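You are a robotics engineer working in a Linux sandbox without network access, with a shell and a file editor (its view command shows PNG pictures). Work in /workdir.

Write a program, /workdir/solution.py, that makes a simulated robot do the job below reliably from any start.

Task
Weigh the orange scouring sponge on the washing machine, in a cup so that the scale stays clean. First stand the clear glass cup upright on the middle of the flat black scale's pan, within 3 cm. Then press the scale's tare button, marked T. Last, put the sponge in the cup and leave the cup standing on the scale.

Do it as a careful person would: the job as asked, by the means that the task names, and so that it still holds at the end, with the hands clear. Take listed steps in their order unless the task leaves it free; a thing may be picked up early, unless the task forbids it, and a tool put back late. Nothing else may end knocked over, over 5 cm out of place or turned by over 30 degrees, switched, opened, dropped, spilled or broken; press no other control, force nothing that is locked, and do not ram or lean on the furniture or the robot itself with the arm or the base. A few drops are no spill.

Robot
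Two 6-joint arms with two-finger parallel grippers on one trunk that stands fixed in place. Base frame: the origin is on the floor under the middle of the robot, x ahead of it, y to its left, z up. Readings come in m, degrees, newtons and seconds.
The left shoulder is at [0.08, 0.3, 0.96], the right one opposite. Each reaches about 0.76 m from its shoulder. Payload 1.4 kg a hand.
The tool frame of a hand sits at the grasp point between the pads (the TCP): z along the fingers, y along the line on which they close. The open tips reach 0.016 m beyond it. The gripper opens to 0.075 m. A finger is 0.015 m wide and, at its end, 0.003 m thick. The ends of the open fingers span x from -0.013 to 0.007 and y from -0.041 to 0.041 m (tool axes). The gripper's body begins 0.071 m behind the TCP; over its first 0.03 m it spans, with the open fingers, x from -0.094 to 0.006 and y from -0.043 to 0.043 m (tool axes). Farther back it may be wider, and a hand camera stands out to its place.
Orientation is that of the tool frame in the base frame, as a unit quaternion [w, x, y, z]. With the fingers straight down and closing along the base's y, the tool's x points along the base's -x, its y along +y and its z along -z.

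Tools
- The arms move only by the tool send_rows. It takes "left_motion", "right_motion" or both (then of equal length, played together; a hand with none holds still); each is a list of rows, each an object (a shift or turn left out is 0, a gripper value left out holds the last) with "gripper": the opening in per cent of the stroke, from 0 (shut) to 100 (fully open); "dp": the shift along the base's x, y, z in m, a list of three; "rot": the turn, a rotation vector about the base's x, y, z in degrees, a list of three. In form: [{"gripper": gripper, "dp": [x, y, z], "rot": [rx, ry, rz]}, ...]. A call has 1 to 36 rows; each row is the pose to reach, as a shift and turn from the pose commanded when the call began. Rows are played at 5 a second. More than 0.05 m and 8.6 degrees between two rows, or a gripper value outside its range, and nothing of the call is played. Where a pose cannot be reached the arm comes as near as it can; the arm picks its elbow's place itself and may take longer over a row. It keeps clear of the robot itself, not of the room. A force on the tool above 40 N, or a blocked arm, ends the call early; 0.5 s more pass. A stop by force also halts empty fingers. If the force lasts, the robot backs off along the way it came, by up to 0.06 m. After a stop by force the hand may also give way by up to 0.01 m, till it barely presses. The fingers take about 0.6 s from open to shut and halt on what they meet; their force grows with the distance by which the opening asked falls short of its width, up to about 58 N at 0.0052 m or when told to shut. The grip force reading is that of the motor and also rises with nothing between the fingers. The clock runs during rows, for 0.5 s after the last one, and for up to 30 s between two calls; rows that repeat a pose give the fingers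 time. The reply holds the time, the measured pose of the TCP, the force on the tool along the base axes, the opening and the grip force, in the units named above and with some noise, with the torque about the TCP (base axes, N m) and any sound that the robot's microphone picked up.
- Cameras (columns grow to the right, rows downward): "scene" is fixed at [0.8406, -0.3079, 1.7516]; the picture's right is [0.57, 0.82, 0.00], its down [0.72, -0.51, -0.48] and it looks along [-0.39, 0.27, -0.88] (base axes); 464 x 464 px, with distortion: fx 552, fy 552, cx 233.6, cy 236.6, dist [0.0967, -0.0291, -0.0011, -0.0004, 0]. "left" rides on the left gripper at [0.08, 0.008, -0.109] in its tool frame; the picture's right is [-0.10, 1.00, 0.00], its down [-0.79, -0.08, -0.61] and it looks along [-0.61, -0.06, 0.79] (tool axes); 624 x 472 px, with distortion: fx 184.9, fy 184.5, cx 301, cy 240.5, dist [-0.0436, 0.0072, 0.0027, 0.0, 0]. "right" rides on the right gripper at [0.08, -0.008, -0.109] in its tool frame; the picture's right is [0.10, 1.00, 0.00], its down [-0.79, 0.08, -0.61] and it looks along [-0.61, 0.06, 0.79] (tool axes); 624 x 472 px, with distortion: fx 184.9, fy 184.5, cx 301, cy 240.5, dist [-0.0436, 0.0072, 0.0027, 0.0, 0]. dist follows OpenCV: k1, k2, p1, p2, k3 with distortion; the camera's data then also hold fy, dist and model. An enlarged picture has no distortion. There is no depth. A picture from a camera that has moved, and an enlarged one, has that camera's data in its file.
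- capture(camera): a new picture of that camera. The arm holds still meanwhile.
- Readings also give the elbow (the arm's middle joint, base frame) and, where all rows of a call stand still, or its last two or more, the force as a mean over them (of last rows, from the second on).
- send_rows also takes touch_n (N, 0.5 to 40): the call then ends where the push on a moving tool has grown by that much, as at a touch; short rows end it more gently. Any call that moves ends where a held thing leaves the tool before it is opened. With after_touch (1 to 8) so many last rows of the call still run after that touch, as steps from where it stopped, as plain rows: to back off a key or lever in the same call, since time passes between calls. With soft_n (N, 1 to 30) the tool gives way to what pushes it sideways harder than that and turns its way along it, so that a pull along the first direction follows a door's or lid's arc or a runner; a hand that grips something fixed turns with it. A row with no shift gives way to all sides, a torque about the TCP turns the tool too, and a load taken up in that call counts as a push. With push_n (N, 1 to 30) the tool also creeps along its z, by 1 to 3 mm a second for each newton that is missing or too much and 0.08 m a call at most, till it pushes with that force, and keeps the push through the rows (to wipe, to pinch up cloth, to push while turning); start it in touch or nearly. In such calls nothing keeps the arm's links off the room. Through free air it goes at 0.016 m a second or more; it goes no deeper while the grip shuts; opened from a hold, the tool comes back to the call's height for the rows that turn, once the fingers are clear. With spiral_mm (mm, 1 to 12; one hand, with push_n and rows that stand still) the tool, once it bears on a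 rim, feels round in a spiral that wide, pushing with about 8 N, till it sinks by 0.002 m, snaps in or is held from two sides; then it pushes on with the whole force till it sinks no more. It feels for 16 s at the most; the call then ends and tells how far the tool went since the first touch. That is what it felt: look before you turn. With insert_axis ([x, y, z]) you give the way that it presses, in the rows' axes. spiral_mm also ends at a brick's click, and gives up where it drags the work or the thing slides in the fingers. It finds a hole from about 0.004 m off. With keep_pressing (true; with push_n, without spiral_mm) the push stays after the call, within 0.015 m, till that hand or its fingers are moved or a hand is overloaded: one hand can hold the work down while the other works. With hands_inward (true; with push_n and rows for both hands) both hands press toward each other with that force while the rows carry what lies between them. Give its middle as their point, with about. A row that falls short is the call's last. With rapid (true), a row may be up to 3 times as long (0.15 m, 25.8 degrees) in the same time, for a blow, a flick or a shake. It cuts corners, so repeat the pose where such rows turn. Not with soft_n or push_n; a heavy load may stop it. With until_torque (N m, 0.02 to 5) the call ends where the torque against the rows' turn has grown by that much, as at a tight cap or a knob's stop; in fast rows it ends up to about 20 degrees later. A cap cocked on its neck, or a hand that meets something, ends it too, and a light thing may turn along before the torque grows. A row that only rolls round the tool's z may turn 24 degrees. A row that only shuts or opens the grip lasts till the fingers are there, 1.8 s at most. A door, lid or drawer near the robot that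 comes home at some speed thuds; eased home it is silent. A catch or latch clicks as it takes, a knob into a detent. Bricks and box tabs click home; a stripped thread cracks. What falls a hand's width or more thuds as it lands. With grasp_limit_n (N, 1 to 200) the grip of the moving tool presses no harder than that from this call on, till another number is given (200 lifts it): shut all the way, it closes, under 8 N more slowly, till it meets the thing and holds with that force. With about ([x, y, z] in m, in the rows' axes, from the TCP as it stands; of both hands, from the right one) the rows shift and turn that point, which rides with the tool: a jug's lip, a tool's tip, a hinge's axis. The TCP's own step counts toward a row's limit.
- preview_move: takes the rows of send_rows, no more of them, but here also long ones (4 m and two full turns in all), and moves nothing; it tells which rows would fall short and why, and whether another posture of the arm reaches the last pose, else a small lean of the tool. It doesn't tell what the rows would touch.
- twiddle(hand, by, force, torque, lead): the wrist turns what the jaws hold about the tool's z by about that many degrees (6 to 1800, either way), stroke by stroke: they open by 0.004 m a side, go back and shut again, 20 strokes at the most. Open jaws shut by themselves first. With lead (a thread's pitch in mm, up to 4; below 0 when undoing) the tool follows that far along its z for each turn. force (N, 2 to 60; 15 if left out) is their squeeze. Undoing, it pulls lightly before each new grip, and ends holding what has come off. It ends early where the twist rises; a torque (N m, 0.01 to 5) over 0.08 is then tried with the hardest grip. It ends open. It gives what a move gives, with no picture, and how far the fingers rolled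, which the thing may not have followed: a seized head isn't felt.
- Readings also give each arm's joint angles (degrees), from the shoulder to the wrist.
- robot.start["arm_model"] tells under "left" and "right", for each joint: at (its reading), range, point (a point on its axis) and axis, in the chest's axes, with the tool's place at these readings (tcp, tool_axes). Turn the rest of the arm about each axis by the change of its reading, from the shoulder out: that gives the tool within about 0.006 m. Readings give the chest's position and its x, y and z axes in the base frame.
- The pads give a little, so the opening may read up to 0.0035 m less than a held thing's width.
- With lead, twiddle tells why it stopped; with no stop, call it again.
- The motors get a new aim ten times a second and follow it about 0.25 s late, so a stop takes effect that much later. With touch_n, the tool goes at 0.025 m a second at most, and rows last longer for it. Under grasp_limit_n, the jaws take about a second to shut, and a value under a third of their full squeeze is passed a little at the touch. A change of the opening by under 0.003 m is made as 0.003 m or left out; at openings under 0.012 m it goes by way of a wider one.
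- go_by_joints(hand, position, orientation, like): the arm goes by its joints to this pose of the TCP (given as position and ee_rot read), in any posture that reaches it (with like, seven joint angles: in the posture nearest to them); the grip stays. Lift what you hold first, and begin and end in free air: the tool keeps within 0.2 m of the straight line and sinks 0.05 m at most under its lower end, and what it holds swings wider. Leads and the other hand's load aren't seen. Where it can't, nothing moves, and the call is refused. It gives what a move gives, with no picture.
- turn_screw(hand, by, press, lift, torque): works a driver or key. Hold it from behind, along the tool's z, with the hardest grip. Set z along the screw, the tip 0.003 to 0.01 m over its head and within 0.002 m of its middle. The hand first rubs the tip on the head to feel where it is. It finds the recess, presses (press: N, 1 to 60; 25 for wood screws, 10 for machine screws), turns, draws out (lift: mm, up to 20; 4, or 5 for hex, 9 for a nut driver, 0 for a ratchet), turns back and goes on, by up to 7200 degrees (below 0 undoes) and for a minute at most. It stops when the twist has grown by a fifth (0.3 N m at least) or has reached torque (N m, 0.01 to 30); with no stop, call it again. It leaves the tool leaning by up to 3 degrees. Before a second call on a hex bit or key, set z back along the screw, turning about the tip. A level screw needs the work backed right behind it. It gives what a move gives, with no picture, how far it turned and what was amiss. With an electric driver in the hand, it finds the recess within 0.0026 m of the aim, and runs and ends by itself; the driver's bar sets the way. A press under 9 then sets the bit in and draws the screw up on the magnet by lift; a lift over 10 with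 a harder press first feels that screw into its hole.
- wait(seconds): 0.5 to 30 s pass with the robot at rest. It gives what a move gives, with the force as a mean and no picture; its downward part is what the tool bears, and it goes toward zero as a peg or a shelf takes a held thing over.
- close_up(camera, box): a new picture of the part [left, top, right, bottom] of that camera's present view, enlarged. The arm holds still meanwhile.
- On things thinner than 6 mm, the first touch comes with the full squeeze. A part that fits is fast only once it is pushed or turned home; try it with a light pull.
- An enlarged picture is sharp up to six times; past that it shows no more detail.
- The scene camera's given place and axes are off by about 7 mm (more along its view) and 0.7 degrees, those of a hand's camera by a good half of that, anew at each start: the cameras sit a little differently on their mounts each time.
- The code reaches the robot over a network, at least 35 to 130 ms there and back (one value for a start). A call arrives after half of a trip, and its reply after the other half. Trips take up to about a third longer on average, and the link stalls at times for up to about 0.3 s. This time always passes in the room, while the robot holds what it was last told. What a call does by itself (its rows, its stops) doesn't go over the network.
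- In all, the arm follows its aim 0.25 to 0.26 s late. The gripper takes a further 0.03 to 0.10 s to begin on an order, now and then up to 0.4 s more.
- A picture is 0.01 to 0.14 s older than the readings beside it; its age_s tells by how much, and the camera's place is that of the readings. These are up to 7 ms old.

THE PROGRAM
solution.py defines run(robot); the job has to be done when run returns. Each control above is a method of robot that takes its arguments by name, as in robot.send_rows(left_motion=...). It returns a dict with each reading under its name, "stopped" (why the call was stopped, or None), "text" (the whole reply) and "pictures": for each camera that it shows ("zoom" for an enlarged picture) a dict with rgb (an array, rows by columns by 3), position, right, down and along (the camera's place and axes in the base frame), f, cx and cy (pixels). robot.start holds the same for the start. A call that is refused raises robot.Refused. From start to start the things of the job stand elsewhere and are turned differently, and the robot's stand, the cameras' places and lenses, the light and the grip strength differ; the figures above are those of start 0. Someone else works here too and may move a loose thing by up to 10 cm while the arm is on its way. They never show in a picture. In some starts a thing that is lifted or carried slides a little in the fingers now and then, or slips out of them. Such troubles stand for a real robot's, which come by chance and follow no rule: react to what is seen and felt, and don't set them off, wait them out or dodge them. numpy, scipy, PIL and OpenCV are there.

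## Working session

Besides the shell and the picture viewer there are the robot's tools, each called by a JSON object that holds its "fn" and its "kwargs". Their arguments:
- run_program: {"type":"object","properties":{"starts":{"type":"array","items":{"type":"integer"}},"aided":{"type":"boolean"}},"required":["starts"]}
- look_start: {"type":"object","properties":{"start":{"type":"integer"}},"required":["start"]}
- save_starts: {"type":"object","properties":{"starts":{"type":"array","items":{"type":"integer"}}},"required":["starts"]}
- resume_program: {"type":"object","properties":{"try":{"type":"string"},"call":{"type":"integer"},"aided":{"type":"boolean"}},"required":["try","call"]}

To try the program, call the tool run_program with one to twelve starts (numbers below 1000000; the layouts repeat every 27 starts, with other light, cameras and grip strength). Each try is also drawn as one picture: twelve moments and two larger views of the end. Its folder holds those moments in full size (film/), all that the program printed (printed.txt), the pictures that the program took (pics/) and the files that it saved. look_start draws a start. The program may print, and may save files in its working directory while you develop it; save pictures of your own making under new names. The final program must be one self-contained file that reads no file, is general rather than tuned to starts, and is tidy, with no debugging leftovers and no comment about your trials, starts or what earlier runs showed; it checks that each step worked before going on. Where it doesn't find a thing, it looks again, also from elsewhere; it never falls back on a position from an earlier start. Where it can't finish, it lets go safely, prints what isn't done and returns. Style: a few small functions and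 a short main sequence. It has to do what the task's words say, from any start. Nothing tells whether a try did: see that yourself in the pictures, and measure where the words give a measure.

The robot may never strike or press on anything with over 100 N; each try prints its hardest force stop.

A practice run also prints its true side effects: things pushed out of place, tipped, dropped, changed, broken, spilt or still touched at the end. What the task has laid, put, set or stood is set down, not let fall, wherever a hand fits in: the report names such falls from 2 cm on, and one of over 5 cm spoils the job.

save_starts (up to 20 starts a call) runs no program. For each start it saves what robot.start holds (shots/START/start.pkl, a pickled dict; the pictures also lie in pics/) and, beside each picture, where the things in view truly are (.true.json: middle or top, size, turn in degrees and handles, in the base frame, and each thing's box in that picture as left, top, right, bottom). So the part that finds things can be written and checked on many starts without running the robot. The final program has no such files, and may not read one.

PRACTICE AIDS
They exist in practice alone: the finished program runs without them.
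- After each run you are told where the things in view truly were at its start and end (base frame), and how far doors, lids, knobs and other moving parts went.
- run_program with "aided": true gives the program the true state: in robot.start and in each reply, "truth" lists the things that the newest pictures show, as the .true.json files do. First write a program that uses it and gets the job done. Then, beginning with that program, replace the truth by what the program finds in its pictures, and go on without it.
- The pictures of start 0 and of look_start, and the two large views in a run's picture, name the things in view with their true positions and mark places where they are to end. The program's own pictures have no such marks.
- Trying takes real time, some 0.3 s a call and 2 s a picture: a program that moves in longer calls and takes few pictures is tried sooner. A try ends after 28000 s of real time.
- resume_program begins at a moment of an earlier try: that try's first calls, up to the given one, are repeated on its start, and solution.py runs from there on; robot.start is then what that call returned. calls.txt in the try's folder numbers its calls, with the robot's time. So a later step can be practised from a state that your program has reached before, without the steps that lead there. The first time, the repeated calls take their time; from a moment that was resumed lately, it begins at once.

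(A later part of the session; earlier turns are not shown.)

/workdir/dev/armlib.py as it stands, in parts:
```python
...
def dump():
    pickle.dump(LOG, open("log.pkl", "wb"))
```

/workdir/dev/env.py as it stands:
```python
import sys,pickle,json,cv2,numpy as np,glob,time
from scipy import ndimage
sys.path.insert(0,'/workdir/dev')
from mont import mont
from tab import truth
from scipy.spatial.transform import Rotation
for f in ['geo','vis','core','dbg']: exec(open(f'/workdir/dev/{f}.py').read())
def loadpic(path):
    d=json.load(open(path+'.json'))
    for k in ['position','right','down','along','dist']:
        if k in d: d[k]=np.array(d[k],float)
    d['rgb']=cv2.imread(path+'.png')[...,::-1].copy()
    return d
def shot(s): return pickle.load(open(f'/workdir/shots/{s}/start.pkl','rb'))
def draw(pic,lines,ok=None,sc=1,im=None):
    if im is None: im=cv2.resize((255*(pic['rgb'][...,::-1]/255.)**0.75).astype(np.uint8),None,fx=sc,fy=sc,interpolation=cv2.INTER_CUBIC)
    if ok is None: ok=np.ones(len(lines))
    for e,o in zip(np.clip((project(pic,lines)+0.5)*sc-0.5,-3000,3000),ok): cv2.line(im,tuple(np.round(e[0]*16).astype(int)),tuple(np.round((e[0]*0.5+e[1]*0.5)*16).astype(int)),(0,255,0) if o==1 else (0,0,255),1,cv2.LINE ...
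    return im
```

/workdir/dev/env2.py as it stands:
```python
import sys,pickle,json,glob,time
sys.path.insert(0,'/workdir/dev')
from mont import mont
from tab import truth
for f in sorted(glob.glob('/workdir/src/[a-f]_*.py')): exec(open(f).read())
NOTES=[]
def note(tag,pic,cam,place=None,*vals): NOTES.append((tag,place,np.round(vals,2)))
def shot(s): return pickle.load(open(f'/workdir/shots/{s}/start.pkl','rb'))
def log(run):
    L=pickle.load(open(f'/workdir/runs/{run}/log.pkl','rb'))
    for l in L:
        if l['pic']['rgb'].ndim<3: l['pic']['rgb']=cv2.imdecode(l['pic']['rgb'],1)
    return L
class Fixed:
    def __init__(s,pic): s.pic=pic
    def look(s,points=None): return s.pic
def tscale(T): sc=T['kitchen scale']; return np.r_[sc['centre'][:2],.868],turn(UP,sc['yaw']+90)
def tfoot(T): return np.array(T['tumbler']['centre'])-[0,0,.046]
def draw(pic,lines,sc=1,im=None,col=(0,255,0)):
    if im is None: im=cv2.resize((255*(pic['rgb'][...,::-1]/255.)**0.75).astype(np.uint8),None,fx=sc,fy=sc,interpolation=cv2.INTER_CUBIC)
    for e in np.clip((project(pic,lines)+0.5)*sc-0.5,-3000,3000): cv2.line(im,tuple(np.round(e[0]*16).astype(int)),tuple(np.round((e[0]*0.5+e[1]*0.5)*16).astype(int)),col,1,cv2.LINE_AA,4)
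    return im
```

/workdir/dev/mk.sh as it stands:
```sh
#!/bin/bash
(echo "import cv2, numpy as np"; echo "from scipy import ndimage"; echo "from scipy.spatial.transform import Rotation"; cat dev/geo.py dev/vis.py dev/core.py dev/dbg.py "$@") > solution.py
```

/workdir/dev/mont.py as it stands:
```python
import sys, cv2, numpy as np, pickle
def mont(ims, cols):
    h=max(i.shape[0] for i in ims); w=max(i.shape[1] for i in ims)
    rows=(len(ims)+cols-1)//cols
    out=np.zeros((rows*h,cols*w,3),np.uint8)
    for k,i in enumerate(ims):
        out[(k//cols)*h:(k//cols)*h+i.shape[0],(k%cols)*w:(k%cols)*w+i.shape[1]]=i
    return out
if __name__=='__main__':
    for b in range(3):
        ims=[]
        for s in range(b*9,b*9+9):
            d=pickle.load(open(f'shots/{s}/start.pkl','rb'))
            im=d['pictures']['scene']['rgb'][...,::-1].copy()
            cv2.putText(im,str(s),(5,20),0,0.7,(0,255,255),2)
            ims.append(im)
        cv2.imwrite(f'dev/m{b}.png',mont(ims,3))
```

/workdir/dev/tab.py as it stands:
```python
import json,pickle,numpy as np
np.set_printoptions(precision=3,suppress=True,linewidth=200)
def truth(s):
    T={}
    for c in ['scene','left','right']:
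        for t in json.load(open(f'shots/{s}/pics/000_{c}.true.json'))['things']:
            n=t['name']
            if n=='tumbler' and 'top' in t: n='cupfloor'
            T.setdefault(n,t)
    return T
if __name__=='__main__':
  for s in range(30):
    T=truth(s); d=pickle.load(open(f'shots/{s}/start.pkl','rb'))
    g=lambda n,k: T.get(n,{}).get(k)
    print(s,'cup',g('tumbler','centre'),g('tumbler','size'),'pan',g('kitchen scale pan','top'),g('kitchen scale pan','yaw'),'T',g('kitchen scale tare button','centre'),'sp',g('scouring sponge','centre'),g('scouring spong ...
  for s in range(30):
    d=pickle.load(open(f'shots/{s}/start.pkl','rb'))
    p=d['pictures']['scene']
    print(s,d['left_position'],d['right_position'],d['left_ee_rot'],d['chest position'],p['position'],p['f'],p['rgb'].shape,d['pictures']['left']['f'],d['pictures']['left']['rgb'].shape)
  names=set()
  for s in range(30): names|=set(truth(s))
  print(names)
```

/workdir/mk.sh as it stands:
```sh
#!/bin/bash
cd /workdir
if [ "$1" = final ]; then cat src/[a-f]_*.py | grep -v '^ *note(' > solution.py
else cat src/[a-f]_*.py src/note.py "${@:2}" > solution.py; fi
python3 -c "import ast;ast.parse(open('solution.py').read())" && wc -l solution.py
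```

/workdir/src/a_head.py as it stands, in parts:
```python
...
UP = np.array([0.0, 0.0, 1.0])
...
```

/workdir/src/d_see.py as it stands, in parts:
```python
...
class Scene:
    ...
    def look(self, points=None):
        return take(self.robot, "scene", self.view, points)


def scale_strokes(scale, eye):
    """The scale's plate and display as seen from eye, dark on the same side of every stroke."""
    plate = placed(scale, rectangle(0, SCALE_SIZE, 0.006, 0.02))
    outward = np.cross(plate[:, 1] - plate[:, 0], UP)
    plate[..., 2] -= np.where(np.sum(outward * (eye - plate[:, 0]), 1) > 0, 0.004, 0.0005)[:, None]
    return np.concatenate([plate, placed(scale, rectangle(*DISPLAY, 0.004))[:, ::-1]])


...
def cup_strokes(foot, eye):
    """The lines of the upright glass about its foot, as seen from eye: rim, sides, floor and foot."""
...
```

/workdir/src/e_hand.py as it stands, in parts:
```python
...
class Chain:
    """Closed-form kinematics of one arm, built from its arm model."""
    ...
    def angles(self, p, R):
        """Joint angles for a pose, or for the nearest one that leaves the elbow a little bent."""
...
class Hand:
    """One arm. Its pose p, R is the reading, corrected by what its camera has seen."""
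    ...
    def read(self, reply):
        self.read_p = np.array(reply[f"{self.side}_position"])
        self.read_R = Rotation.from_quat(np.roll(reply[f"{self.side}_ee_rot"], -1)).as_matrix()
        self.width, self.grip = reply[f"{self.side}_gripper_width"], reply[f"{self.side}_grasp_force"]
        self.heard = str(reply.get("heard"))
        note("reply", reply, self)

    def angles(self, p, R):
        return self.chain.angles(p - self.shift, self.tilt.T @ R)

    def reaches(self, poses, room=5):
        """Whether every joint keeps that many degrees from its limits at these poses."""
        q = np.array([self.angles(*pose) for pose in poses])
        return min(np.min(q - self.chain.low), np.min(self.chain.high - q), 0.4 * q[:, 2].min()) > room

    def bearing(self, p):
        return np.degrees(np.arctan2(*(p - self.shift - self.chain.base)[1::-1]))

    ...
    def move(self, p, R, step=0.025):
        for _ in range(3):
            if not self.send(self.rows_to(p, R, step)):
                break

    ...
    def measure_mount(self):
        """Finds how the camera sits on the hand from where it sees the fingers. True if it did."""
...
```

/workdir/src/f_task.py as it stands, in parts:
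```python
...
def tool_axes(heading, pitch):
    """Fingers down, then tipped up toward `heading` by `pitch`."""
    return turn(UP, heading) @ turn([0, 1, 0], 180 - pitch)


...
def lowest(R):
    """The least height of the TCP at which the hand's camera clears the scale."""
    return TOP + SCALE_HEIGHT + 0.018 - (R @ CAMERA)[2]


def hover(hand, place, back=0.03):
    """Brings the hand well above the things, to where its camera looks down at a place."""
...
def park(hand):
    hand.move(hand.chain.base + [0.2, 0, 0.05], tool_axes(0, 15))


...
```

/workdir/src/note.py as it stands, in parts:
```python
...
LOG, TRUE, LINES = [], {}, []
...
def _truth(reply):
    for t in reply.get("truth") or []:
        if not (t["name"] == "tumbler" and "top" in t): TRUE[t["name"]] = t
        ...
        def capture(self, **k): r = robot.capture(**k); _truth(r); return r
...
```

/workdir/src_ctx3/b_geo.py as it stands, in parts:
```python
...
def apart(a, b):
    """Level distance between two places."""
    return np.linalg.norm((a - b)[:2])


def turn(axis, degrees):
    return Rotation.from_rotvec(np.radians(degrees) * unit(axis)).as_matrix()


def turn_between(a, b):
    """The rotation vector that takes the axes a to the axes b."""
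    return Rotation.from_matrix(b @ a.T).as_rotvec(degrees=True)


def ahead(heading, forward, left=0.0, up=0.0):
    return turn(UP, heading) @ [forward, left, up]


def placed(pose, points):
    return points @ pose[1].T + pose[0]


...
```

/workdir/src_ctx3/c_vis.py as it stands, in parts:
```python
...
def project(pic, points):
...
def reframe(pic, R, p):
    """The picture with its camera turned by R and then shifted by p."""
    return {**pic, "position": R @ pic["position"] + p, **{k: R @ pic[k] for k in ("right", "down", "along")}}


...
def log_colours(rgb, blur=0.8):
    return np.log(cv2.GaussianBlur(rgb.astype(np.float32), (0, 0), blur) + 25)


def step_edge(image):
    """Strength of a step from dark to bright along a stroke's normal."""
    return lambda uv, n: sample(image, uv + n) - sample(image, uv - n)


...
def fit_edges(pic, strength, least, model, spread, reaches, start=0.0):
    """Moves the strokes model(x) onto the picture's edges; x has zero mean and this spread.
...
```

View /workdir/dev/m.png

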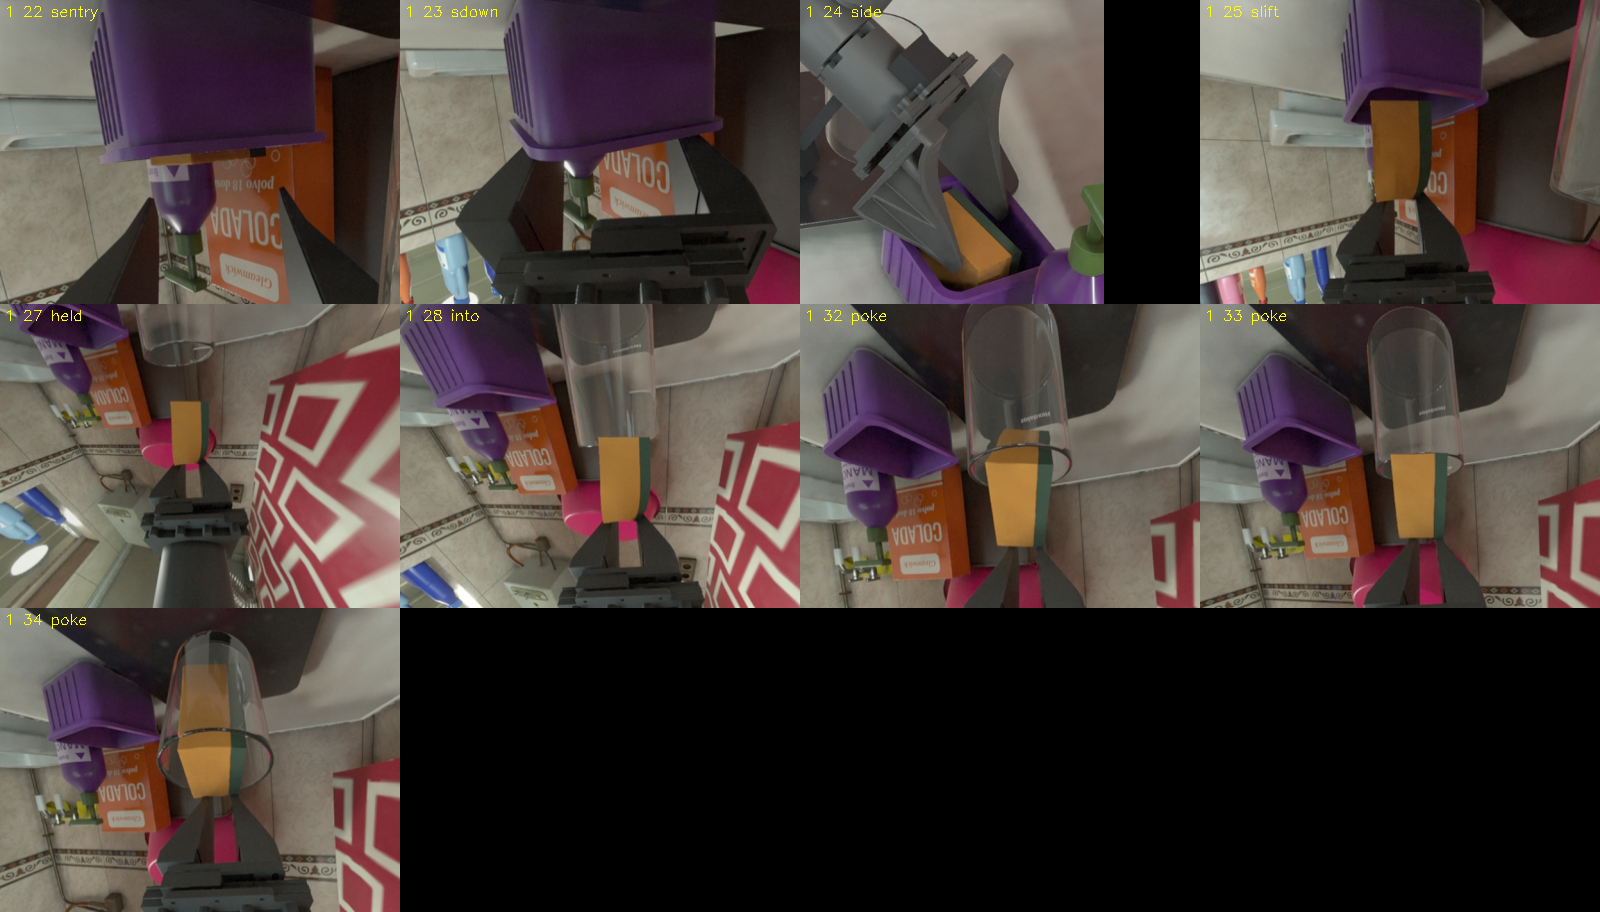

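```bash
cd /workdir && cat > dev/t20.py <<'E'
exec(open('/workdir/dev/env2.py').read())
L=log('021_start1'); ims=[]
for i in (22,23,25,26,27,28,32,33,34):
    l=L[i]; T=l['truth']; pic=l['pic']; sp=T['scouring sponge']; cup=tfoot(T)
    A=turn(UP,-12)
    print(i,l['tag'],'p',np.round(l['p'],3),'sp',sp['centre'],sp.get('top_z'),sp.get('size'),sp.get('yaw'),'sp-tcp',np.round(1000*l['R'].T@(sp['centre']-l['p'])), 'z axis',np.round(l['R'][:,2],2))
    if i in (26,27,28,32):
        im=draw(pic,cup+[-.004,.006,.002]+cup_strokes(cup,pic['position']),1)
        u=project(pic,np.array(sp['centre'])+[-.004,.006,.002]); cv2.circle(im,tuple(int(v) for v in u),4,(255,0,0),2)
        ims.append(im)
cv2.imwrite('dev/m.png',mont(ims,2))
E
python3 dev/t20.py
```

```text
22 sentry p [0.678 0.053 0.939] sp [0.684, 0.023, 0.884] 0.914 None None sp-tcp [ 39. -17.  46.] z axis [ 0.61 -0.69 -0.4 ]
23 sdown p [0.696 0.03  0.913] sp [0.693, 0.017, 0.884] 0.914 None None sp-tcp [ 23. -11.  19.] z axis [ 0.6  -0.68 -0.42]
25 slift p [0.676 0.037 0.978] sp [0.681, 0.025, 0.945] 0.976 None None sp-tcp [24. -4. 26.] z axis [ 0.58 -0.68 -0.44]
26 cup p [0.652 0.175 1.064] sp [0.643, 0.175, 1.055] 1.094 None None sp-tcp [10. -2. -7.] z axis [ 0.97 -0.2  -0.15]
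27 held p [0.652 0.175 1.053] sp [0.643, 0.176, 1.044] 1.083 None None sp-tcp [10. -1. -7.] z axis [ 0.97 -0.2  -0.14]
28 into p [0.651 0.176 1.004] sp [0.643, 0.177, 0.995] 1.034 None None sp-tcp [10. -0. -7.] z axis [ 0.97 -0.2  -0.15]
32 poke p [0.673 0.173 1.02 ] sp [0.669, 0.169, 0.972] 1.018 None None sp-tcp [42. -4. 24.] z axis [ 0.82 -0.17 -0.55]
33 poke p [0.659 0.175 1.015] sp [0.662, 0.171, 0.98] 1.02 None None sp-tcp [28. -4. 21.] z axis [ 0.86 -0.17 -0.49]
34 poke p [0.653 0.176 0.977] sp [0.632, 0.177, 0.942] 0.983 None None sp-tcp [40. -3. -1.] z axis [ 0.85 -0.17 -0.49]
```

View /workdir/dev/m.png

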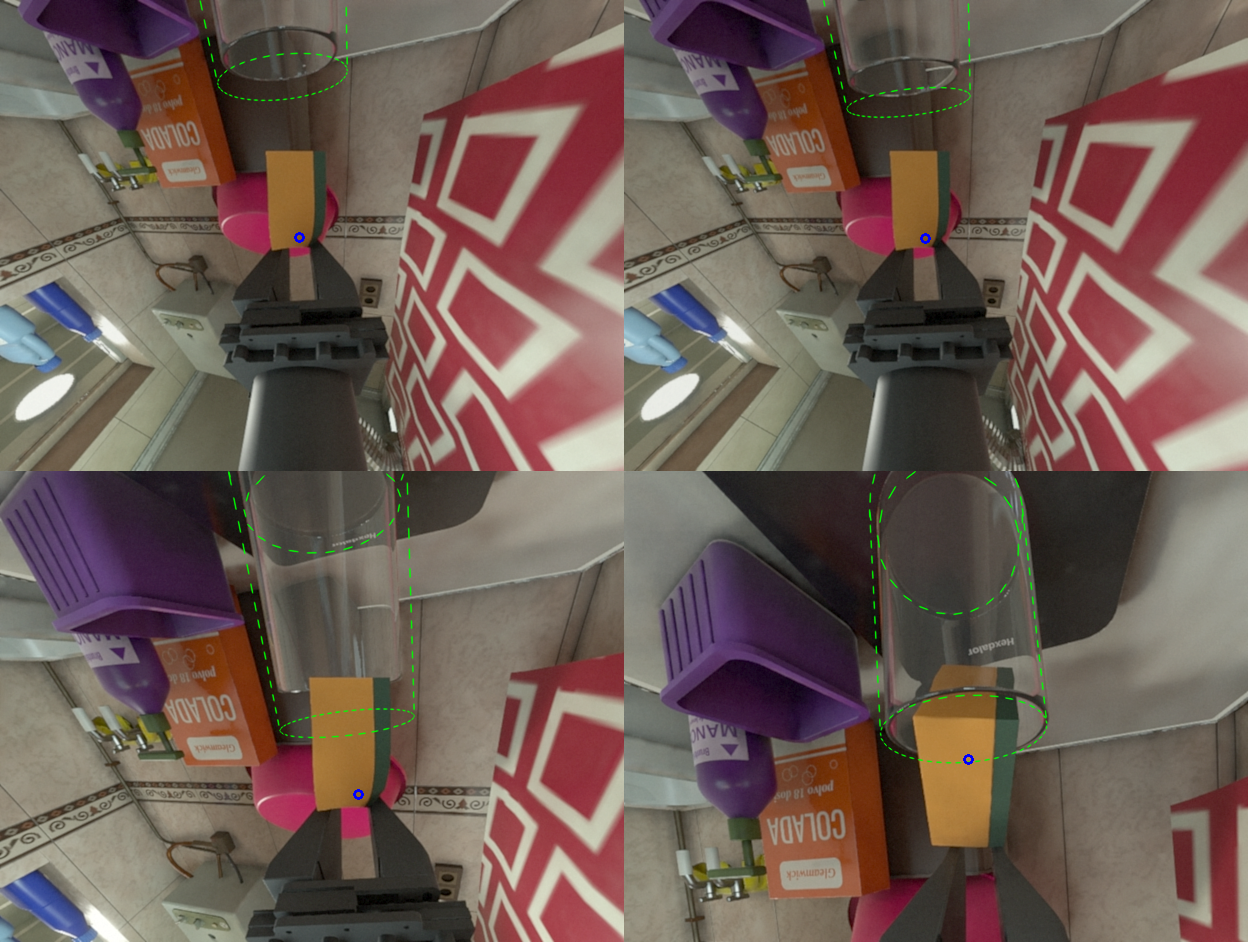

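```bash
cd /workdir && cat dev/cal.py; sed -n 1,200p dev/e8.py | tail -40; ls dev runs/012_start3
```

```text
exec(open('dev/env.py').read())
from scipy.optimize import least_squares
for run in sys.argv[1:]:
    L=pickle.load(open(f'runs/{run}/log.pkl','rb')); ch=Chain(L['model'],np.array([0,0,.96])); obs=[]
    for d in L['data']:
        pic=d['pic']; lines=scale_strokes(L['scale'],pic['position'])
        x,hit=fit_edges(pic,step_edge(brightness(pic)),0.12,lambda x:shifted(lines,x,d['p']),[0.01]*3+[0.03]*3,[0.025,0.02,0.012,0.008,0.004,0.002,0.001])
        if np.nansum(hit)<90: continue
        back=Rotation.from_rotvec(-x[3:]).as_matrix()
        obs.append(dict(q=ch.angles(d['p'],d['R']),p=d['p'],R=d['R'],tp=d['p']-back@x[:3],tR=back@d['R'],dq=d['dq']))
    print(run,len(obs))
    D=np.array([ch.angles(o['tp'],o['tR'])-o['q'] for o in obs]); print(' dq mean',D.mean(0).round(2),'sd',D.std(0).round(2))
    def grav(q):
        s=np.sin(np.radians(np.cumsum(q[1:4]))); return s
    def models(name,x,o):
        if name=='world': return o['p']+x[:3]*1e-3, Rotation.from_rotvec(x[3:6],degrees=True).as_matrix()@o['R']
        if name=='rigid':
            r=Rotation.from_rotvec(x[3:6],degrees=True).as_matrix(); return r@(o['p']-L['scale'][0])+L['scale'][0]+x[:3]*1e-3, r@o['R']
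        q=o['q']+x[:6]
        if 'g' in name[5:]:
            s=grav(o['q']); q=q+np.array([0,x[6]*(s[0]+.6*s[1]+.2*s[2]),x[7]*(s[1]+.35*s[2]),x[8]*s[2],0,0])
        if 'b' in name[5:]: q=q+x[9:15]*np.sign(o['dq'])
        p,R=ch.pose(q)
        if 's' in name[5:]: p=p+x[15:18]*1e-3
        if 't' in name[5:]: p=p+R@x[18:21]*1e-3; R=R@Rotation.from_rotvec(x[21:24],degrees=True).as_matrix()
        return p,R
    for name in ['world','rigid','joint','jointg','jointb','jointt','jointgb','jointgt','jointgbt']:
        def res(x): return np.concatenate([np.r_[(p-o['tp'])*1e3,2*turn_between(R,o['tR'])] for o in obs for p,R in [models(name,x,o)]]+[x*0.05])
        s=least_squares(res,np.zeros(24)); r=s.fun[:-24].reshape(-1,6)
        print(' ',name.ljust(9),'mm',r[:,:3].std(0).round(1),'deg',(r[:,3:].std(0)/2).round(2),s.x[abs(s.x)>1e-6].round(1))
    def play(self, qs, width=None, **options):
        p0, R0 = self.aim; rows = []
        for q in qs:
            self.aim = self.chain.pose(np.clip(q, self.chain.low + 2, self.chain.high - 2))
            rows.append(dict(dp=(self.aim[0] - p0).tolist(), rot=turn_between(R0, self.aim[1]).tolist()))
            if width is not None: rows[-1]["gripper"] = 100 * min(1, width / 0.075)
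        s = self.send(rows, **options)
        if s: self.aim = (self.read_p, self.read_R)
        return s
    def move(self, p, R=None, width=None, step=0.02, **options):
        R = self.R if R is None else R
        p0, R0 = self.read_p, self.read_R
        p1, R1 = p - self.shift, self.tilt.T @ R
        rot = turn_between(R0, R1)
        n = int(np.clip(np.ceil(max(np.linalg.norm(p1 - p0) / step, np.linalg.norm(rot) / 4)), 1, 32))
        q = np.array([self.chain.angles(p0 + t * (p1 - p0), Rotation.from_rotvec(t * rot, degrees=True).as_matrix() @ R0) for t in np.linspace(0, 1, n + 1)])
        lead = LAG * np.tanh(np.diff(q, axis=0) * min(n, 4) / 0.25)
        s = self.play(np.r_[[q[0] + 0.8 * lead[0]], q[1:] + lead, [q[-1] + lead[-1], q[-1]]] + self.bias, width, **options)
        self.miss = q[-1] - self.chain.angles(self.read_p, self.read_R)
        return s
def run(robot):
    T = things(robot.start["truth"]); sc = T["kitchen scale"]; scale = (np.r_[sc["centre"][:2], 0.868], turn(UP, sc["yaw"] + 90))
    h = Hand2(robot, "left" if sc["centre"][1] > 0 else "right")
    h.move(np.array([0.28, h.p[1], 1.0]), tool_axes(0, 15))
    hd = np.degrees(np.arctan2(*(scale[0] - h.chain.base)[1::-1])); out = turn(UP, hd)[:, 0]; left = turn(UP, hd)[:, 1]
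    h.move(scale[0] - 0.07 * out + [0, 0, 0.17], tool_axes(hd, 25)); h.measure_mount()
    rng = np.random.default_rng(1); data = []
    while len(data) < 24:
        pitch = rng.uniform(5, 62); p = scale[0] + out * rng.uniform(-0.13, 0.08) + left * rng.uniform(-0.04, 0.06) + [0, 0, rng.uniform(0.11, 0.17)]
        R = tool_axes(hd + rng.uniform(-25, 25), pitch)
        if h.chain.margin(p, R) < 8: continue
        uv = project(reframe(h.lens, R, p), scale_strokes(scale, p)[:, 0])
        if np.mean((uv > 0).all(1) & (uv < h.lens["rgb"].shape[1::-1]).all(1)) < 0.7: continue
        errs = []; q0 = h.chain.angles(h.read_p, h.read_R)
        for i in range(3):
            h.move(p, R); errs.append((h.p - p) * 1000); errs.append(h.miss)
            if i == 0: first = dict(pic=h.look(), p=h.read_p, R=h.read_R, dq=h.chain.angles(h.read_p, h.read_R) - q0)
        data.append(dict(errs=errs, **first))
    pickle.dump(dict(data=data, model=robot.start["arm_model"][h.side], scale=scale, mount=h.mount), open("log.pkl", "wb"))
    print("rms err", [np.sqrt(np.mean([d["errs"][i] ** 2 for d in data], 0)).round(2) for i in range(6)])
dev:
armlib.py
bl.py
cal.py
cases.pkl
clr.py
core.py
dbg.py
e1.py
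e10.py
e11.py
e12.py
e13.py
e2.py
e3.py
e4.py
e5.py
e6.py
e7.py
e8.py
e9.py
env.py
env2.py
fing.py
fing2.py
fit0.py
geo.py
hook.py
kin.py
m.png
m0.png
m1.png
m2.png
mk.sh
mont.py
ov.py
par.py
r2.py
reach.py
see.py
show.py
t1.py
t2.py
t20.py
t3.py
t4.py
t5.py
t6.py
t7.py
tab.py
tab2.py
task.py
util.py
vis.py

runs/012_start3:
calls.txt
film
film.png
log.pkl
pics
printed.txt
solution.py
```

```bash
cd /workdir && cat > dev/cal2.py <<'E'
exec(open('dev/env2.py').read())
from scipy.optimize import least_squares
def getobs(run):
    L=pickle.load(open(f'runs/{run}/log.pkl','rb')); ch=Chain(L['model'],np.array([0,0,.96])); obs=[]
    for d in L['data']:
        pic=d['pic']
        if pic['rgb'].ndim<3: pic['rgb']=cv2.imdecode(pic['rgb'],1)
        lines=scale_strokes(L['scale'],pic['position'])-d['p']
        edge=step_edge(log_colours(pic['rgb']).mean(2))
        x,hit=fit_edges(pic,edge,0.12,lambda x:placed((d['p']+x[:3],Rotation.from_rotvec(x[3:]).as_matrix()),lines),[0.02]*3+[0.06]*3,[0.025,0.02,0.012,0.008,0.004,0.002,0.001])
        if hit<.6: continue
        back=Rotation.from_rotvec(-x[3:]).as_matrix()
        obs.append(dict(q=ch.angles(d['p'],d['R']),p=d['p'],R=d['R'],tp=d['p']-back@x[:3],tR=back@d['R'],dq=d['dq'],hit=hit))
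    return ch,obs
if __name__=='__main__':
  for run in sys.argv[1:]:
    ch,obs=getobs(run); print(run,len(obs))
    for o in sorted(obs,key=lambda o:sum(o['q'][1:4])):
        A=turn(UP,o['q'][0])
        print('pitch',round(180-sum(o['q'][1:4])),'q',np.round(o['q']),'err',np.round(1000*A.T@(o['tp']-o['p'])),np.round(A.T@turn_between(o['R'],o['tR']),1),'dq',np.round(ch.angles(o['tp'],o['tR'])-o['q'],1),round(o['hit'],2))
E
python3 dev/cal2.py 012_start3 012_start18
```

```text
012_start3 24
pitch 52 q [ 17. -23. 119.  33. -30.  22.] err [-3.  2.  0.] [-2.   1.7  1.4] dq [ 0.9 -0.1 -0.3  1.  -0.9 -2.1] 0.86
pitch 48 q [  9.  -5. 101.  36.  -9.   8.] err [-3. -0.  1.] [-2.   0.9  1.5] dq [ 0.5 -0.2 -0.3  1.  -0.6 -2.2] 0.8
pitch 46 q [ 16.  -7. 101.  40. -23.  21.] err [-3.  2.  1.] [-2.   1.5  1.6] dq [ 0.8 -0.1 -0.3  1.1 -0.9 -2.1] 0.85
pitch 44 q [ -3.  -6.  93.  48.  20. -20.] err [-3. -2.  0.] [-1.2 -0.6  1.4] dq [-0.1 -0.7  0.5  0.3  0.2 -2.1] 0.75
pitch 44 q [ -3. -10. 107.  39.  16. -16.] err [-2. -0.  1.] [-1.7 -0.2  1.6] dq [ 0.4 -0.4 -0.   0.8 -0.4 -2.1] 0.91
pitch 44 q [  2.  -6. 106.  36. -11.  11.] err [-3.  0.  0.] [-1.6  1.   1.7] dq [ 0.4 -0.1 -0.2  1.  -0.3 -2.1] 0.86
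pitch 44 q [  6. -10. 109.  38. -11.  11.] err [-3.  0.  1.] [-1.7  0.9  1.7] dq [ 0.5 -0.3 -0.2  1.  -0.4 -2.1] 0.9
pitch 42 q [  5.  -6. 102.  42.   9. -10.] err [-2.  0.  1.] [-1.9  0.1  1.7] dq [ 0.6 -0.3 -0.2  0.9 -0.7 -2.1] 0.9
pitch 39 q [ -3. -14. 101.  54.   6.  -7.] err [-3.  0.  1.] [-1.6  0.1  1.9] dq [ 0.5 -0.5 -0.1  0.9 -0.4 -2.1] 0.94
pitch 36 q [  6.   5.  82.  56.   9. -12.] err [-3. -0.  2.] [-1.5 -0.1  1.9] dq [ 0.3 -0.5 -0.1  0.8 -0.3 -2.2] 0.77
pitch 34 q [ 6. -5. 90. 61.  1. -2.] err [-3. -0.  2.] [-1.5  0.4  1.9] dq [ 0.4 -0.3 -0.3  1.  -0.4 -2.1] 0.93
pitch 33 q [ 7. -9. 89. 67. -8. 12.] err [-4.  1.  2.] [-1.4  0.7  2.1] dq [ 0.6 -0.3 -0.4  1.1 -0.4 -2.1] 0.93
pitch 33 q [  6.  14.  78.  56.   7. -11.] err [-2. -0.  1.] [-1.4  0.1  2. ] dq [ 0.3 -0.3 -0.   0.7 -0.3 -2.2] 0.73
pitch 30 q [ 4. -2. 93. 59. -7. 12.] err [-3. -0.  2.] [-1.3  0.7  2.1] dq [ 0.4 -0.2 -0.4  1.  -0.3 -2.2] 0.94
pitch 29 q [ 6. 10. 81. 59. -9. 15.] err [-2.  2.  1.] [-1.5  0.8  2.2] dq [ 0.7 -0.  -0.4  0.9 -0.6 -2.1] 0.97
pitch 28 q [ 6. -1. 89. 63.  4. -7.] err [-3. -0.  2.] [-1.4  0.3  2. ] dq [ 0.5 -0.2 -0.4  1.  -0.5 -2.1] 0.93
pitch 26 q [-0.  1. 88. 65. -3.  6.] err [-3. -0.  2.] [-1.1  0.6  2.1] dq [ 0.3 -0.2 -0.4  1.1 -0.2 -2.1] 0.92
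pitch 24 q [ 0. 26. 46. 84. -4. 10.] err [-3.  2.  3.] [-1.3  0.5  2.3] dq [ 0.6 -0.2 -0.5  1.  -0.5 -2.1] 0.77
pitch 22 q [10. 30. 43. 85.  3. -7.] err [-2. -1.  3.] [-1.2  0.4  2.1] dq [ 0.3  0.3 -1.2  1.4 -0.4 -2.1] 0.69
pitch 21 q [  9.  20.  66.  73.   6. -17.] err [-2. -1.  2.] [-1.2  0.2  2.2] dq [ 0.3 -0.1 -0.4  0.9 -0.5 -2.2] 0.94
pitch 20 q [  6.   2.  79.  79.   5. -13.] err [-3.  0.  3.] [-1.2  0.1  2.3] dq [ 0.5 -0.4 -0.3  1.  -0.5 -2. ] 0.96
pitch 20 q [  5.  13.  66.  82.   7. -19.] err [-3.  1.  2.] [-1.1 -0.1  2.3] dq [ 0.5 -0.5  0.   0.7 -0.4 -2.1] 0.96
pitch 19 q [ -0.   6.  74.  81.   4. -12.] err [-3.  0.  3.] [-1.   0.1  2.3] dq [ 0.5 -0.5 -0.1  0.8 -0.4 -2. ] 0.96
pitch 13 q [ 9. 35. 39. 93. -0.  2.] err [-2. -0.  3.] [-0.9  0.5  2.3] dq [ 0.3  0.3 -1.1  1.2 -0.4 -2.1] 0.86
012_start18 24
pitch 53 q [ 27.  -0. 101.  26. -26.  19.] err [-6.  8. 13.] [ 0.1 -4.1 -1.2] dq [ 1.9 -3.6  2.8 -2.4 -2.5  2. ] 0.68
pitch 47 q [22. 18. 77. 38. -8.  7.] err [-5.  6. 12.] [ 0.1 -3.7 -1.4] dq [ 1.1 -3.8  4.2 -3.9 -1.8  1.7] 0.68
pitch 47 q [ 27.  15.  78.  41. -20.  19.] err [-5.  8. 13.] [-0.  -3.9 -1.3] dq [ 1.5 -3.7  3.8 -3.4 -2.2  2. ] 0.7
pitch 45 q [ 13.  12.  85.  38.  15. -15.] err [-5.  3. 12.] [-0.  -2.9 -1.4] dq [ 0.9 -3.6  3.2 -2.9 -1.7  1.5] 0.72
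pitch 45 q [ 17.  16.  81.  38. -11.  11.] err [-4.  4. 11.] [-0.  -3.8 -1.3] dq [ 1.  -3.6  4.1 -4.  -1.7  1.6] 0.73
pitch 44 q [ 13.  16.  69.  51.  20. -19.] err [-6.  1. 12.] [ 0.2 -3.  -1.4] dq [ 0.3 -4.   4.1 -3.5 -1.1  1.4] 0.65
pitch 43 q [ 20.  12.  86.  38. -10.  10.] err [-5.  6. 12.] [-0.2 -3.8 -1.5] dq [ 1.4 -3.7  3.7 -3.4 -2.1  1.9] 0.72
pitch 42 q [ 11.  31.  58.  48.  21. -22.] err [-5.  2. 10.] [ 0.1 -2.8 -1.2] dq [ 0.5 -3.9  5.1 -4.5 -1.1  1.4] 0.65
pitch 42 q [ 19.  17.  77.  45.  10. -11.] err [-4.  6. 11.] [-0.2 -3.1 -1.4] dq [ 1.3 -3.6  3.7 -3.5 -2.   1.8] 0.75
pitch 41 q [21. 27. 57. 55.  8. -9.] err [-5.  5. 11.] [-0.1 -3.2 -1.4] dq [ 1.  -4.1  5.  -4.4 -1.7  1.7] 0.66
pitch 40 q [13.  8. 80. 52.  5. -6.] err [-5.  3. 11.] [-0.2 -3.4 -1.5] dq [ 0.9 -3.8  3.4 -3.  -1.7  1.7] 0.75
pitch 38 q [ 21.   9.  77.  56. -13.  17.] err [-5.  7. 11.] [-0.2 -4.  -1.6] dq [ 1.7 -4.   3.7 -3.2 -2.3  2.3] 0.75
pitch 36 q [ 20.  29.  51.  64.   9. -13.] err [-4.  5. 11.] [-0.2 -3.2 -1.4] dq [ 0.9 -4.3  5.3 -4.5 -1.6  1.7] 0.7
pitch 35 q [20. 17. 64. 64.  2. -3.] err [-4.  6. 10.] [-0.4 -3.5 -1.4] dq [ 1.2 -4.   4.3 -3.8 -1.9  1.9] 0.77
pitch 34 q [21. 13. 66. 67. -8. 12.] err [-4.  7. 11.] [-0.3 -3.9 -1.4] dq [ 1.5 -4.   3.9 -3.5 -2.   2.1] 0.77
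pitch 33 q [ 20.  39.  40.  67.   8. -11.] err [-3.  6. 10.] [-0.3 -3.2 -1.3] dq [ 1.  -4.8  6.9 -5.5 -1.5  1.7] 0.68
pitch 30 q [19. 21. 66. 63. -7. 11.] err [-3.  6.  9.] [-0.5 -3.8 -1.5] dq [ 1.2 -4.1  4.7 -4.2 -1.9  2. ] 0.73
pitch 30 q [20. 35. 46. 70. -8. 14.] err [-3.  7.  9.] [-0.4 -3.9 -1.4] dq [ 1.2 -4.8  6.9 -5.7 -1.8  2. ] 0.78
pitch 28 q [20. 22. 62. 68.  4. -8.] err [-3.  5.  9.] [-0.5 -3.4 -1.5] dq [ 1.1 -3.9  4.4 -4.  -1.7  2. ] 0.77
pitch 28 q [ 24.  21.  60.  71. -15.  26.] err [-3.  7. 10.] [-0.5 -3.9 -1.4] dq [ 1.5 -4.   4.4 -3.7 -1.9  2.3] 0.77
pitch 27 q [13. 20. 67. 67.  0. -0.] err [-3.  4.  8.] [-0.5 -3.5 -1.3] dq [ 1.  -3.9  4.3 -3.9 -1.6  1.7] 0.74
pitch 26 q [16. 25. 58. 71. -3.  7.] err [-3.  4.  8.] [-0.5 -3.7 -1.4] dq [ 0.9 -4.3  5.3 -4.6 -1.6  1.9] 0.76
pitch 20 q [ 20.  27.  48.  85.   5. -13.] err [-3.  4.  8.] [-0.7 -3.3 -1.2] dq [ 0.9 -4.3  5.1 -4.3 -1.5  1.7] 0.78
pitch 19 q [ 15.  33.  39.  90.   4. -12.] err [-3.  4.  7.] [-0.6 -3.3 -1.2] dq [ 0.9 -4.8  6.3 -4.9 -1.3  1.7] 0.77
```

```bash
cd /workdir && ls runs/021_start1; tail -42 runs/021_start1/trace.txt | cut -c1-190; cat runs/021_start1/printed.txt
```

```text
calls.txt
film
film.png
log.pkl
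notes.txt
pics
printed.txt
solution.py
trace.txt
25 t74.2 p 569,122,1008 p-aim 0,2,1 load 0 dq [ 0.2  0.2 -0.7  0.7 -0.1  0.1] q [-19.  50.  17.  83.  -1.   1.] J [18.6, 49.8, 0.0, 31.3, 69.5, 89.0, -1.1] w 1
25 t76.4 p 568,120,943 p-aim -1,0,-5 load 0 dq [ 0.1  0.3  0.4 -0.2 -0.4  0.2] q [-19.  44.  43.  64.  -1.   1.] J [18.7, 44.3, 0.0, 56.5, 50.2, 88.8, -1.2] w 1
26 t78.5 p 568,121,893 p-aim -1,1,-3 load 0 dq [ 0.   0.2  0.1  0.2  0.1 -0.1] q [-19.  46.  50.  55.  -1.   2.] J [18.8, 45.9, 0.0, 64.4, 40.8, 89.3, -1.8] w 1
26 t79.8 p 569,120,893 p-aim 0,0,-3 load 15 dq [ 0.1  0.1  0.5 -0.5 -0.3  0.1] q [-19.  46.  51.  54.  -1.   2.] J [18.7, 45.9, 0.0, 64.6, 40.2, 89.0, -1.9] w 1
26 t81.3 p 569,122,896 p-aim -1,2,-1 load 28 dq [0.1 0.  0.1 0.3 0.1 0.1] q [-19.  46.  50.  55.  -1.   2.] J [18.7, 45.9, 0.0, 63.9, 41.1, 89.3, -1.9] w 1
26 t83.4 p 569,120,886 p-aim -1,0,5 load 28 dq [-0.1 -0.3 -0.6  0.9  0.2  0.1] q [-19.  46.  52.  52.  -1.   2.] J [18.8, 46.0, 0.0, 66.2, 38.3, 89.4, -1.9] w 1
28 t86.6 p 571,122,1006 p-aim 1,2,-3 load 28 dq [ 0.2  0.3  0.  -0.   0.2 -0.3] q [-19.  56.   6.  89.  -1.   2.] J [18.6, 56.7, 0.0, 18.1, 76.0, 89.4, -1.5] w 1
28 t88.6 p 609,186,1037 p-aim 1,1,5 load 28 dq [ 0.2  0.2 -1.3  0.6 -0.3  0.3] q [-11.  46.  20.  74.  -1.   2.] J [11.2, 46.4, 0.0, 34.2, 60.2, 89.4, -2.3] w 1
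31 t94.4 p 260,300,1011 p-aim 0,-1,1 load 28 dq [-0.2 -0.1 -0.2  0.2  0.2 -0.2] q [ -0. -16.  99.  87.   2.   1.] J [0.1, -16.0, 0.0, 112.8, 73.3, 91.6, -1.4] w 1
32 t100.7 p 583,71,1025 p-aim 1,0,-7 load 28 dq [ 0.1  1.2 -0.8  0.5  0.1 -0.2] q [-23.  48.  20.  74.  -1.   1.] J [22.9, 48.2, 0.0, 33.8, 60.0, 88.7, -0.7] w 1
33 t102.6 p 582,71,1028 p-aim 0,0,-3 load 28 dq [ 0.1  0.5 -0.2  0.2  0.  -0.2] q [-23.  48.  21.  74.  -1.   1.] J [22.9, 47.7, 0.0, 33.9, 60.0, 88.7, -0.6] w 60
33 t105.6 p 647,75,1017 p-aim 1,1,3 load 28 dq [ 0.1 -0.2 -0.2  0.1  0.1  0.3] q [-13.  46.  39.  40. -32.  18.] J [13.4, 45.8, 0.0, 52.6, 26.8, 57.7, -18.1] w 60
33 t106.9 p 648,75,1006 p-aim 0,1,-3 load 28 dq [ 0.1  0.4 -0.3  0.5 -0.2  0. ] q [-13.  47.  39.  40. -32.  18.] J [13.4, 46.5, 0.0, 53.5, 26.0, 57.6, -17.8] w 60
34 t110.2 p 680,52,940 p-aim 4,-1,7 load 28 dq [-0.  -0.  -0.6 -1.  -0.   0.1] q [-15.  57.  36.  30. -31.  17.] J [14.9, 57.2, 0.0, 50.3, 16.0, 58.7, -17.1] w 60
34 t111.8 p 680,52,940 p-aim 6,-2,12 load -30 dq [-0.  -0.3 -0.5 -1.8 -0.1  0.3] q [-15.  57.  37.  29. -31.  17.] J [14.9, 57.2, 0.0, 50.6, 15.5, 58.7, -17.2] w 60
34 t113.3 p 680,53,939 p-aim 7,-2,13 load -50 dq [ 0.  -0.6  0.1 -2.5 -0.2  0.3] q [-15.  57.  37.  29. -31.  17.] J [14.8, 57.0, 0.0, 51.0, 15.1, 58.6, -17.3] w 60
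34 t114.9 p 678,53,939 p-aim 6,-2,13 load -50 dq [-0.  -0.5 -0.5 -1.6 -0.2  0.4] q [-15.  57.  37.  30. -31.  17.] J [14.9, 57.0, 0.0, 50.6, 16.0, 58.6, -17.3] w 60
35 t117.8 p 697,30,913 p-aim 2,0,3 load -50 dq [ 0.1 -0.8  1.3 -1.4 -0.  -0.1] q [-17.  71.  15.  39. -30.  16.] J [16.7, 70.9, 0.0, 28.8, 25.1, 60.4, -15.5] w 60
37 t119.8 p 697,30,916 p-aim 2,0,6 load -50 dq [ 0.1 -1.   1.3 -1.6 -0.2 -0.2] q [-17.  71.  15.  39. -30.  16.] J [16.6, 70.9, 0.0, 28.3, 25.3, 60.1, -15.6] w 18
38 t120.9 p 697,30,916 p-aim 0,0,0 load -50 dq [ 0. -0.  0. -0.  0.  0.] q [-17.  71.  15.  39. -30.  16.] J [16.6, 70.9, 0.0, 28.3, 25.3, 60.1, -15.6] w 18
39 t123.5 p 677,37,979 p-aim -1,0,-6 load -50 dq [-0.  -0.3  1.5 -0.4  0.2  0.1] q [-17.  67.   7.  53. -30.  16.] J [16.6, 66.1, 0.0, 22.0, 38.3, 60.3, -15.9] w 18
40 t126.3 p 639,79,1063 p-aim -2,0,-2 load -50 dq [-0.1 -1.2  2.6 -0.9  0.   0.1] q [-13.  55.   8.  65. -32.  18.] J [13.3, 54.5, 0.0, 23.3, 50.9, 57.5, -18.3] w 18
40 t129.7 p 649,175,1059 p-aim -2,-2,-2 load -50 dq [-0.2 -0.1  0.3  0.2 -0.  -0.1] q [-11.  24.  77.   4.  -1.   1.] J [11.2, 24.3, 0.0, 90.5, -9.9, 88.7, -0.8] w 18
40 t131.1 p 652,175,1065 p-aim 0,-1,-2 load -1 dq [-0.2  0.2 -0.3  0.6  0.   0. ] q [-11.  24.  76.   4.  -1.   1.] J [11.1, 24.3, 0.0, 90.0, -10.3, 88.6, -1.0] w 18
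42 t133.1 p 651,175,1044 p-aim -1,-2,-9 load -1 dq [-0.2  0.4  0.4  0.2  0.2  0. ] q [-11.  25.  79.   0.  -1.   1.] J [11.3, 25.2, 0.0, 92.9, -13.6, 88.9, -1.0] w 18
42 t134.7 p 653,173,1060 p-aim 0,-3,1 load 53 dq [-0.3  0.1 -0.2  0.1  0.2 -0. ] q [-11.  25.  78.  -1.  -1.   1.] J [11.3, 24.6, 0.0, 92.2, -14.4, 88.9, -1.0] w 18
42 t136.4 p 651,175,1051 p-aim -2,-1,-3 load 12 dq [-0.1 -0.1  0.3  0.4 -0.1  0.1] q [-11.  25.  79.   0.  -1.   1.] J [11.1, 24.7, 0.0, 92.6, -13.4, 88.7, -1.0] w 18
42 t137.8 p 652,175,1053 p-aim -1,-1,-3 load 23 dq [-0.2  0.1  0.1  0.3  0.2  0. ] q [-11.  25.  79.  -0.  -1.   1.] J [11.1, 24.7, 0.0, 92.5, -13.8, 88.8, -1.0] w 18
43 t141.2 p 651,176,1005 p-aim -2,-1,-7 load 23 dq [-0.1  0.3  0.4  0.3 -0.   0. ] q [-11.  28.  85.  -9.  -1.   1.] J [11.1, 28.0, 0.0, 98.9, -22.8, 88.8, -1.0] w 18
44 t142.7 p 651,175,1005 p-aim -2,-1,-7 load 23 dq [-0.1  0.3  0.5  0.2  0.   0. ] q [-11.  28.  85.  -9.  -1.   1.] J [11.1, 28.0, 0.0, 98.9, -22.8, 88.7, -1.0] w 55
44 t144.7 p 640,177,1054 p-aim 0,-1,4 load 0 dq [-0.1 -0.2 -0.3 -0.   0.  -0.1] q [-11.  22.  82.  -1.  -1.   1.] J [11.2, 22.3, 0.0, 96.0, -14.8, 88.7, -1.0] w 55
44 t147.9 p 617,184,1028 p-aim -2,1,-2 load 0 dq [ 0.  -0.3  0.7  0.   0.2 -0.1] q [-11.  48.  19.  75.  -0.   1.] J [11.3, 48.2, 0.0, 32.8, 60.8, 89.9, -1.2] w 55
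47 t151.5 p 671,172,1043 p-aim -1,-1,-4 load 0 dq [-0.   0.1  0.4  0.  -0.3  0.1] q [-12.  51.  17.  61.  -1.   2.] J [11.5, 51.4, 0.0, 30.4, 47.4, 89.3, -1.5] w 55
47 t152.9 p 672,173,1043 p-aim 0,0,-3 load 0 dq [ 0.   0.3 -0.1  0.3 -0.3  0.1] q [-11.  51.  17.  61.  -1.   2.] J [11.4, 51.4, 0.0, 30.4, 47.4, 89.3, -1.5] w 16
47 t155.1 p 673,173,1021 p-aim 1,0,-6 load 0 dq [ 0.   0.5  0.2 -0.2 -0.1 -0.1] q [-11.  48.  28.  53.  -1.   1.] J [11.5, 48.0, 0.0, 42.1, 39.1, 89.4, -1.4] w 16
48 t157.7 p 659,175,1015 p-aim 8,-3,19 load 0 dq [-0.1 -0.9 -0.2 -2.7  0.2  0. ] q [-12.  38.  50.  37.  -0.   1.] J [11.6, 37.8, 0.0, 63.7, 23.4, 89.7, -1.5] w 16
49 t161.5 p 653,177,977 p-aim 9,-2,16 load 0 dq [-0.1 -0.5 -0.6 -2.2  0.1 -0.1] q [-12.  37.  60.  29.  -0.   1.] J [11.5, 36.8, 0.0, 73.7, 14.7, 89.6, -1.4] w 16
50 t163.5 p 643,178,1014 p-aim -1,0,-2 load 0 dq [-0.1  0.   0.3 -0.   0.1 -0.1] q [-12.  37.  49.  43.  -0.   1.] J [11.6, 36.9, 0.0, 62.6, 29.4, 89.7, -1.4] w 16
50 t165.5 p 609,187,1024 p-aim 0,1,-6 load 0 dq [ 0.2 -0.3  1.8 -1.  -0.  -0.1] q [-11.  43.  28.  70.  -0.   1.] J [11.4, 43.4, 0.0, 42.3, 56.5, 90.0, -1.3] w 16
53 t168.5 p 610,187,1026 p-aim -1,-1,-4 load 0 dq [-0.1  0.2  0.4 -0.  -0.1 -0.2] q [-11.  46.  25.  72.  -1.   1.] J [11.0, 45.7, 0.0, 38.2, 58.2, 89.2, -1.3] w 16
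55 t174.4 p 257,299,1008 p-aim -3,-1,-2 load 0 dq [-0.1 -0.1  0.6  0.1 -0.1 -0. ] q [  1. -16. 100.  87.   1.   2.] J [-0.6, -15.7, 0.0, 113.5, 73.0, 91.1, -2.1] w 16
55 t175.9 p 260,-301,1010 p-aim -1,-1,0 load 0 dq [-0.4 -0.1  0.1  0.   0.1 -0.1] q [ -0. -20.  99.  85.   0.  -0.] J [-0.5, -19.5, 0.0, 113.2, 71.4, 89.9, -0.1] w 75
Done: the sponge is in the glass on the tared scale.
```

```bash
cd /workdir && cat > dev/e14.py <<'E'

def run(robot):
    hands = [Hand(robot, side) for side in ("left", "right")]
    for hand in hands: park(hand)
    _truth(robot.start); _truth(robot.capture(camera="scene")); sc = TRUE["kitchen scale"]; scale = (np.r_[sc["centre"][:2], 0.868], turn(UP, sc["yaw"] + 90))
    h = min(hands, key=lambda hand: apart(hand.chain.base, scale[0]))
    hover(h, scale[0], 0.12); h.measure_mount()
    hd = h.bearing(scale[0]); rng = np.random.default_rng(1); data = []
    for pitch in (None, 15, 25, 35, 45, 55, 65, 75, 82, 78, 68, 58, 48, 38, 28, 18):
        best = None
        for _ in range(3000 if pitch else 0):
            R = tool_axes(hd + rng.uniform(-20, 20), pitch)
            p = scale[0] + ahead(hd, rng.uniform(-0.2, 0.1), rng.uniform(-0.02, 0.02)); p[2] = rng.uniform(lowest(R) + 0.03, 1.07)
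            if not h.reaches([(p, R)], 5): continue
            uv = project(reframe(h.lens, R, p), scale_strokes(scale, p)[:, 0])
            if np.mean((uv > 0).all(1) & (uv < h.lens["rgb"].shape[1::-1]).all(1)) < 0.7: continue
            far = apart(p, h.chain.base) * (1 if len(data) < 9 else -1) + rng.normal() * 0.02
            if best is None or far > best[0]: best = far, p, R
        if pitch and best is None: continue
        if pitch:
            if abs(best[1][2] - h.p[2]) > 0.02: h.move(np.r_[h.p[:2], max(h.p[2], best[1][2])], h.R)
            h.move(*best[1:])
        pic = h.look()
        data.append(dict(pic={**pic, "rgb": cv2.imencode(".png", pic["rgb"])[1]}, p=h.read_p, R=h.read_R, dq=0))
    pickle.dump(dict(data=data, model=robot.start["arm_model"][h.side], scale=scale, mount=h.mount), open("log.pkl", "wb"))
E
bash mk.sh dbg dev/e14.py
```

```text
914 solution.py
```

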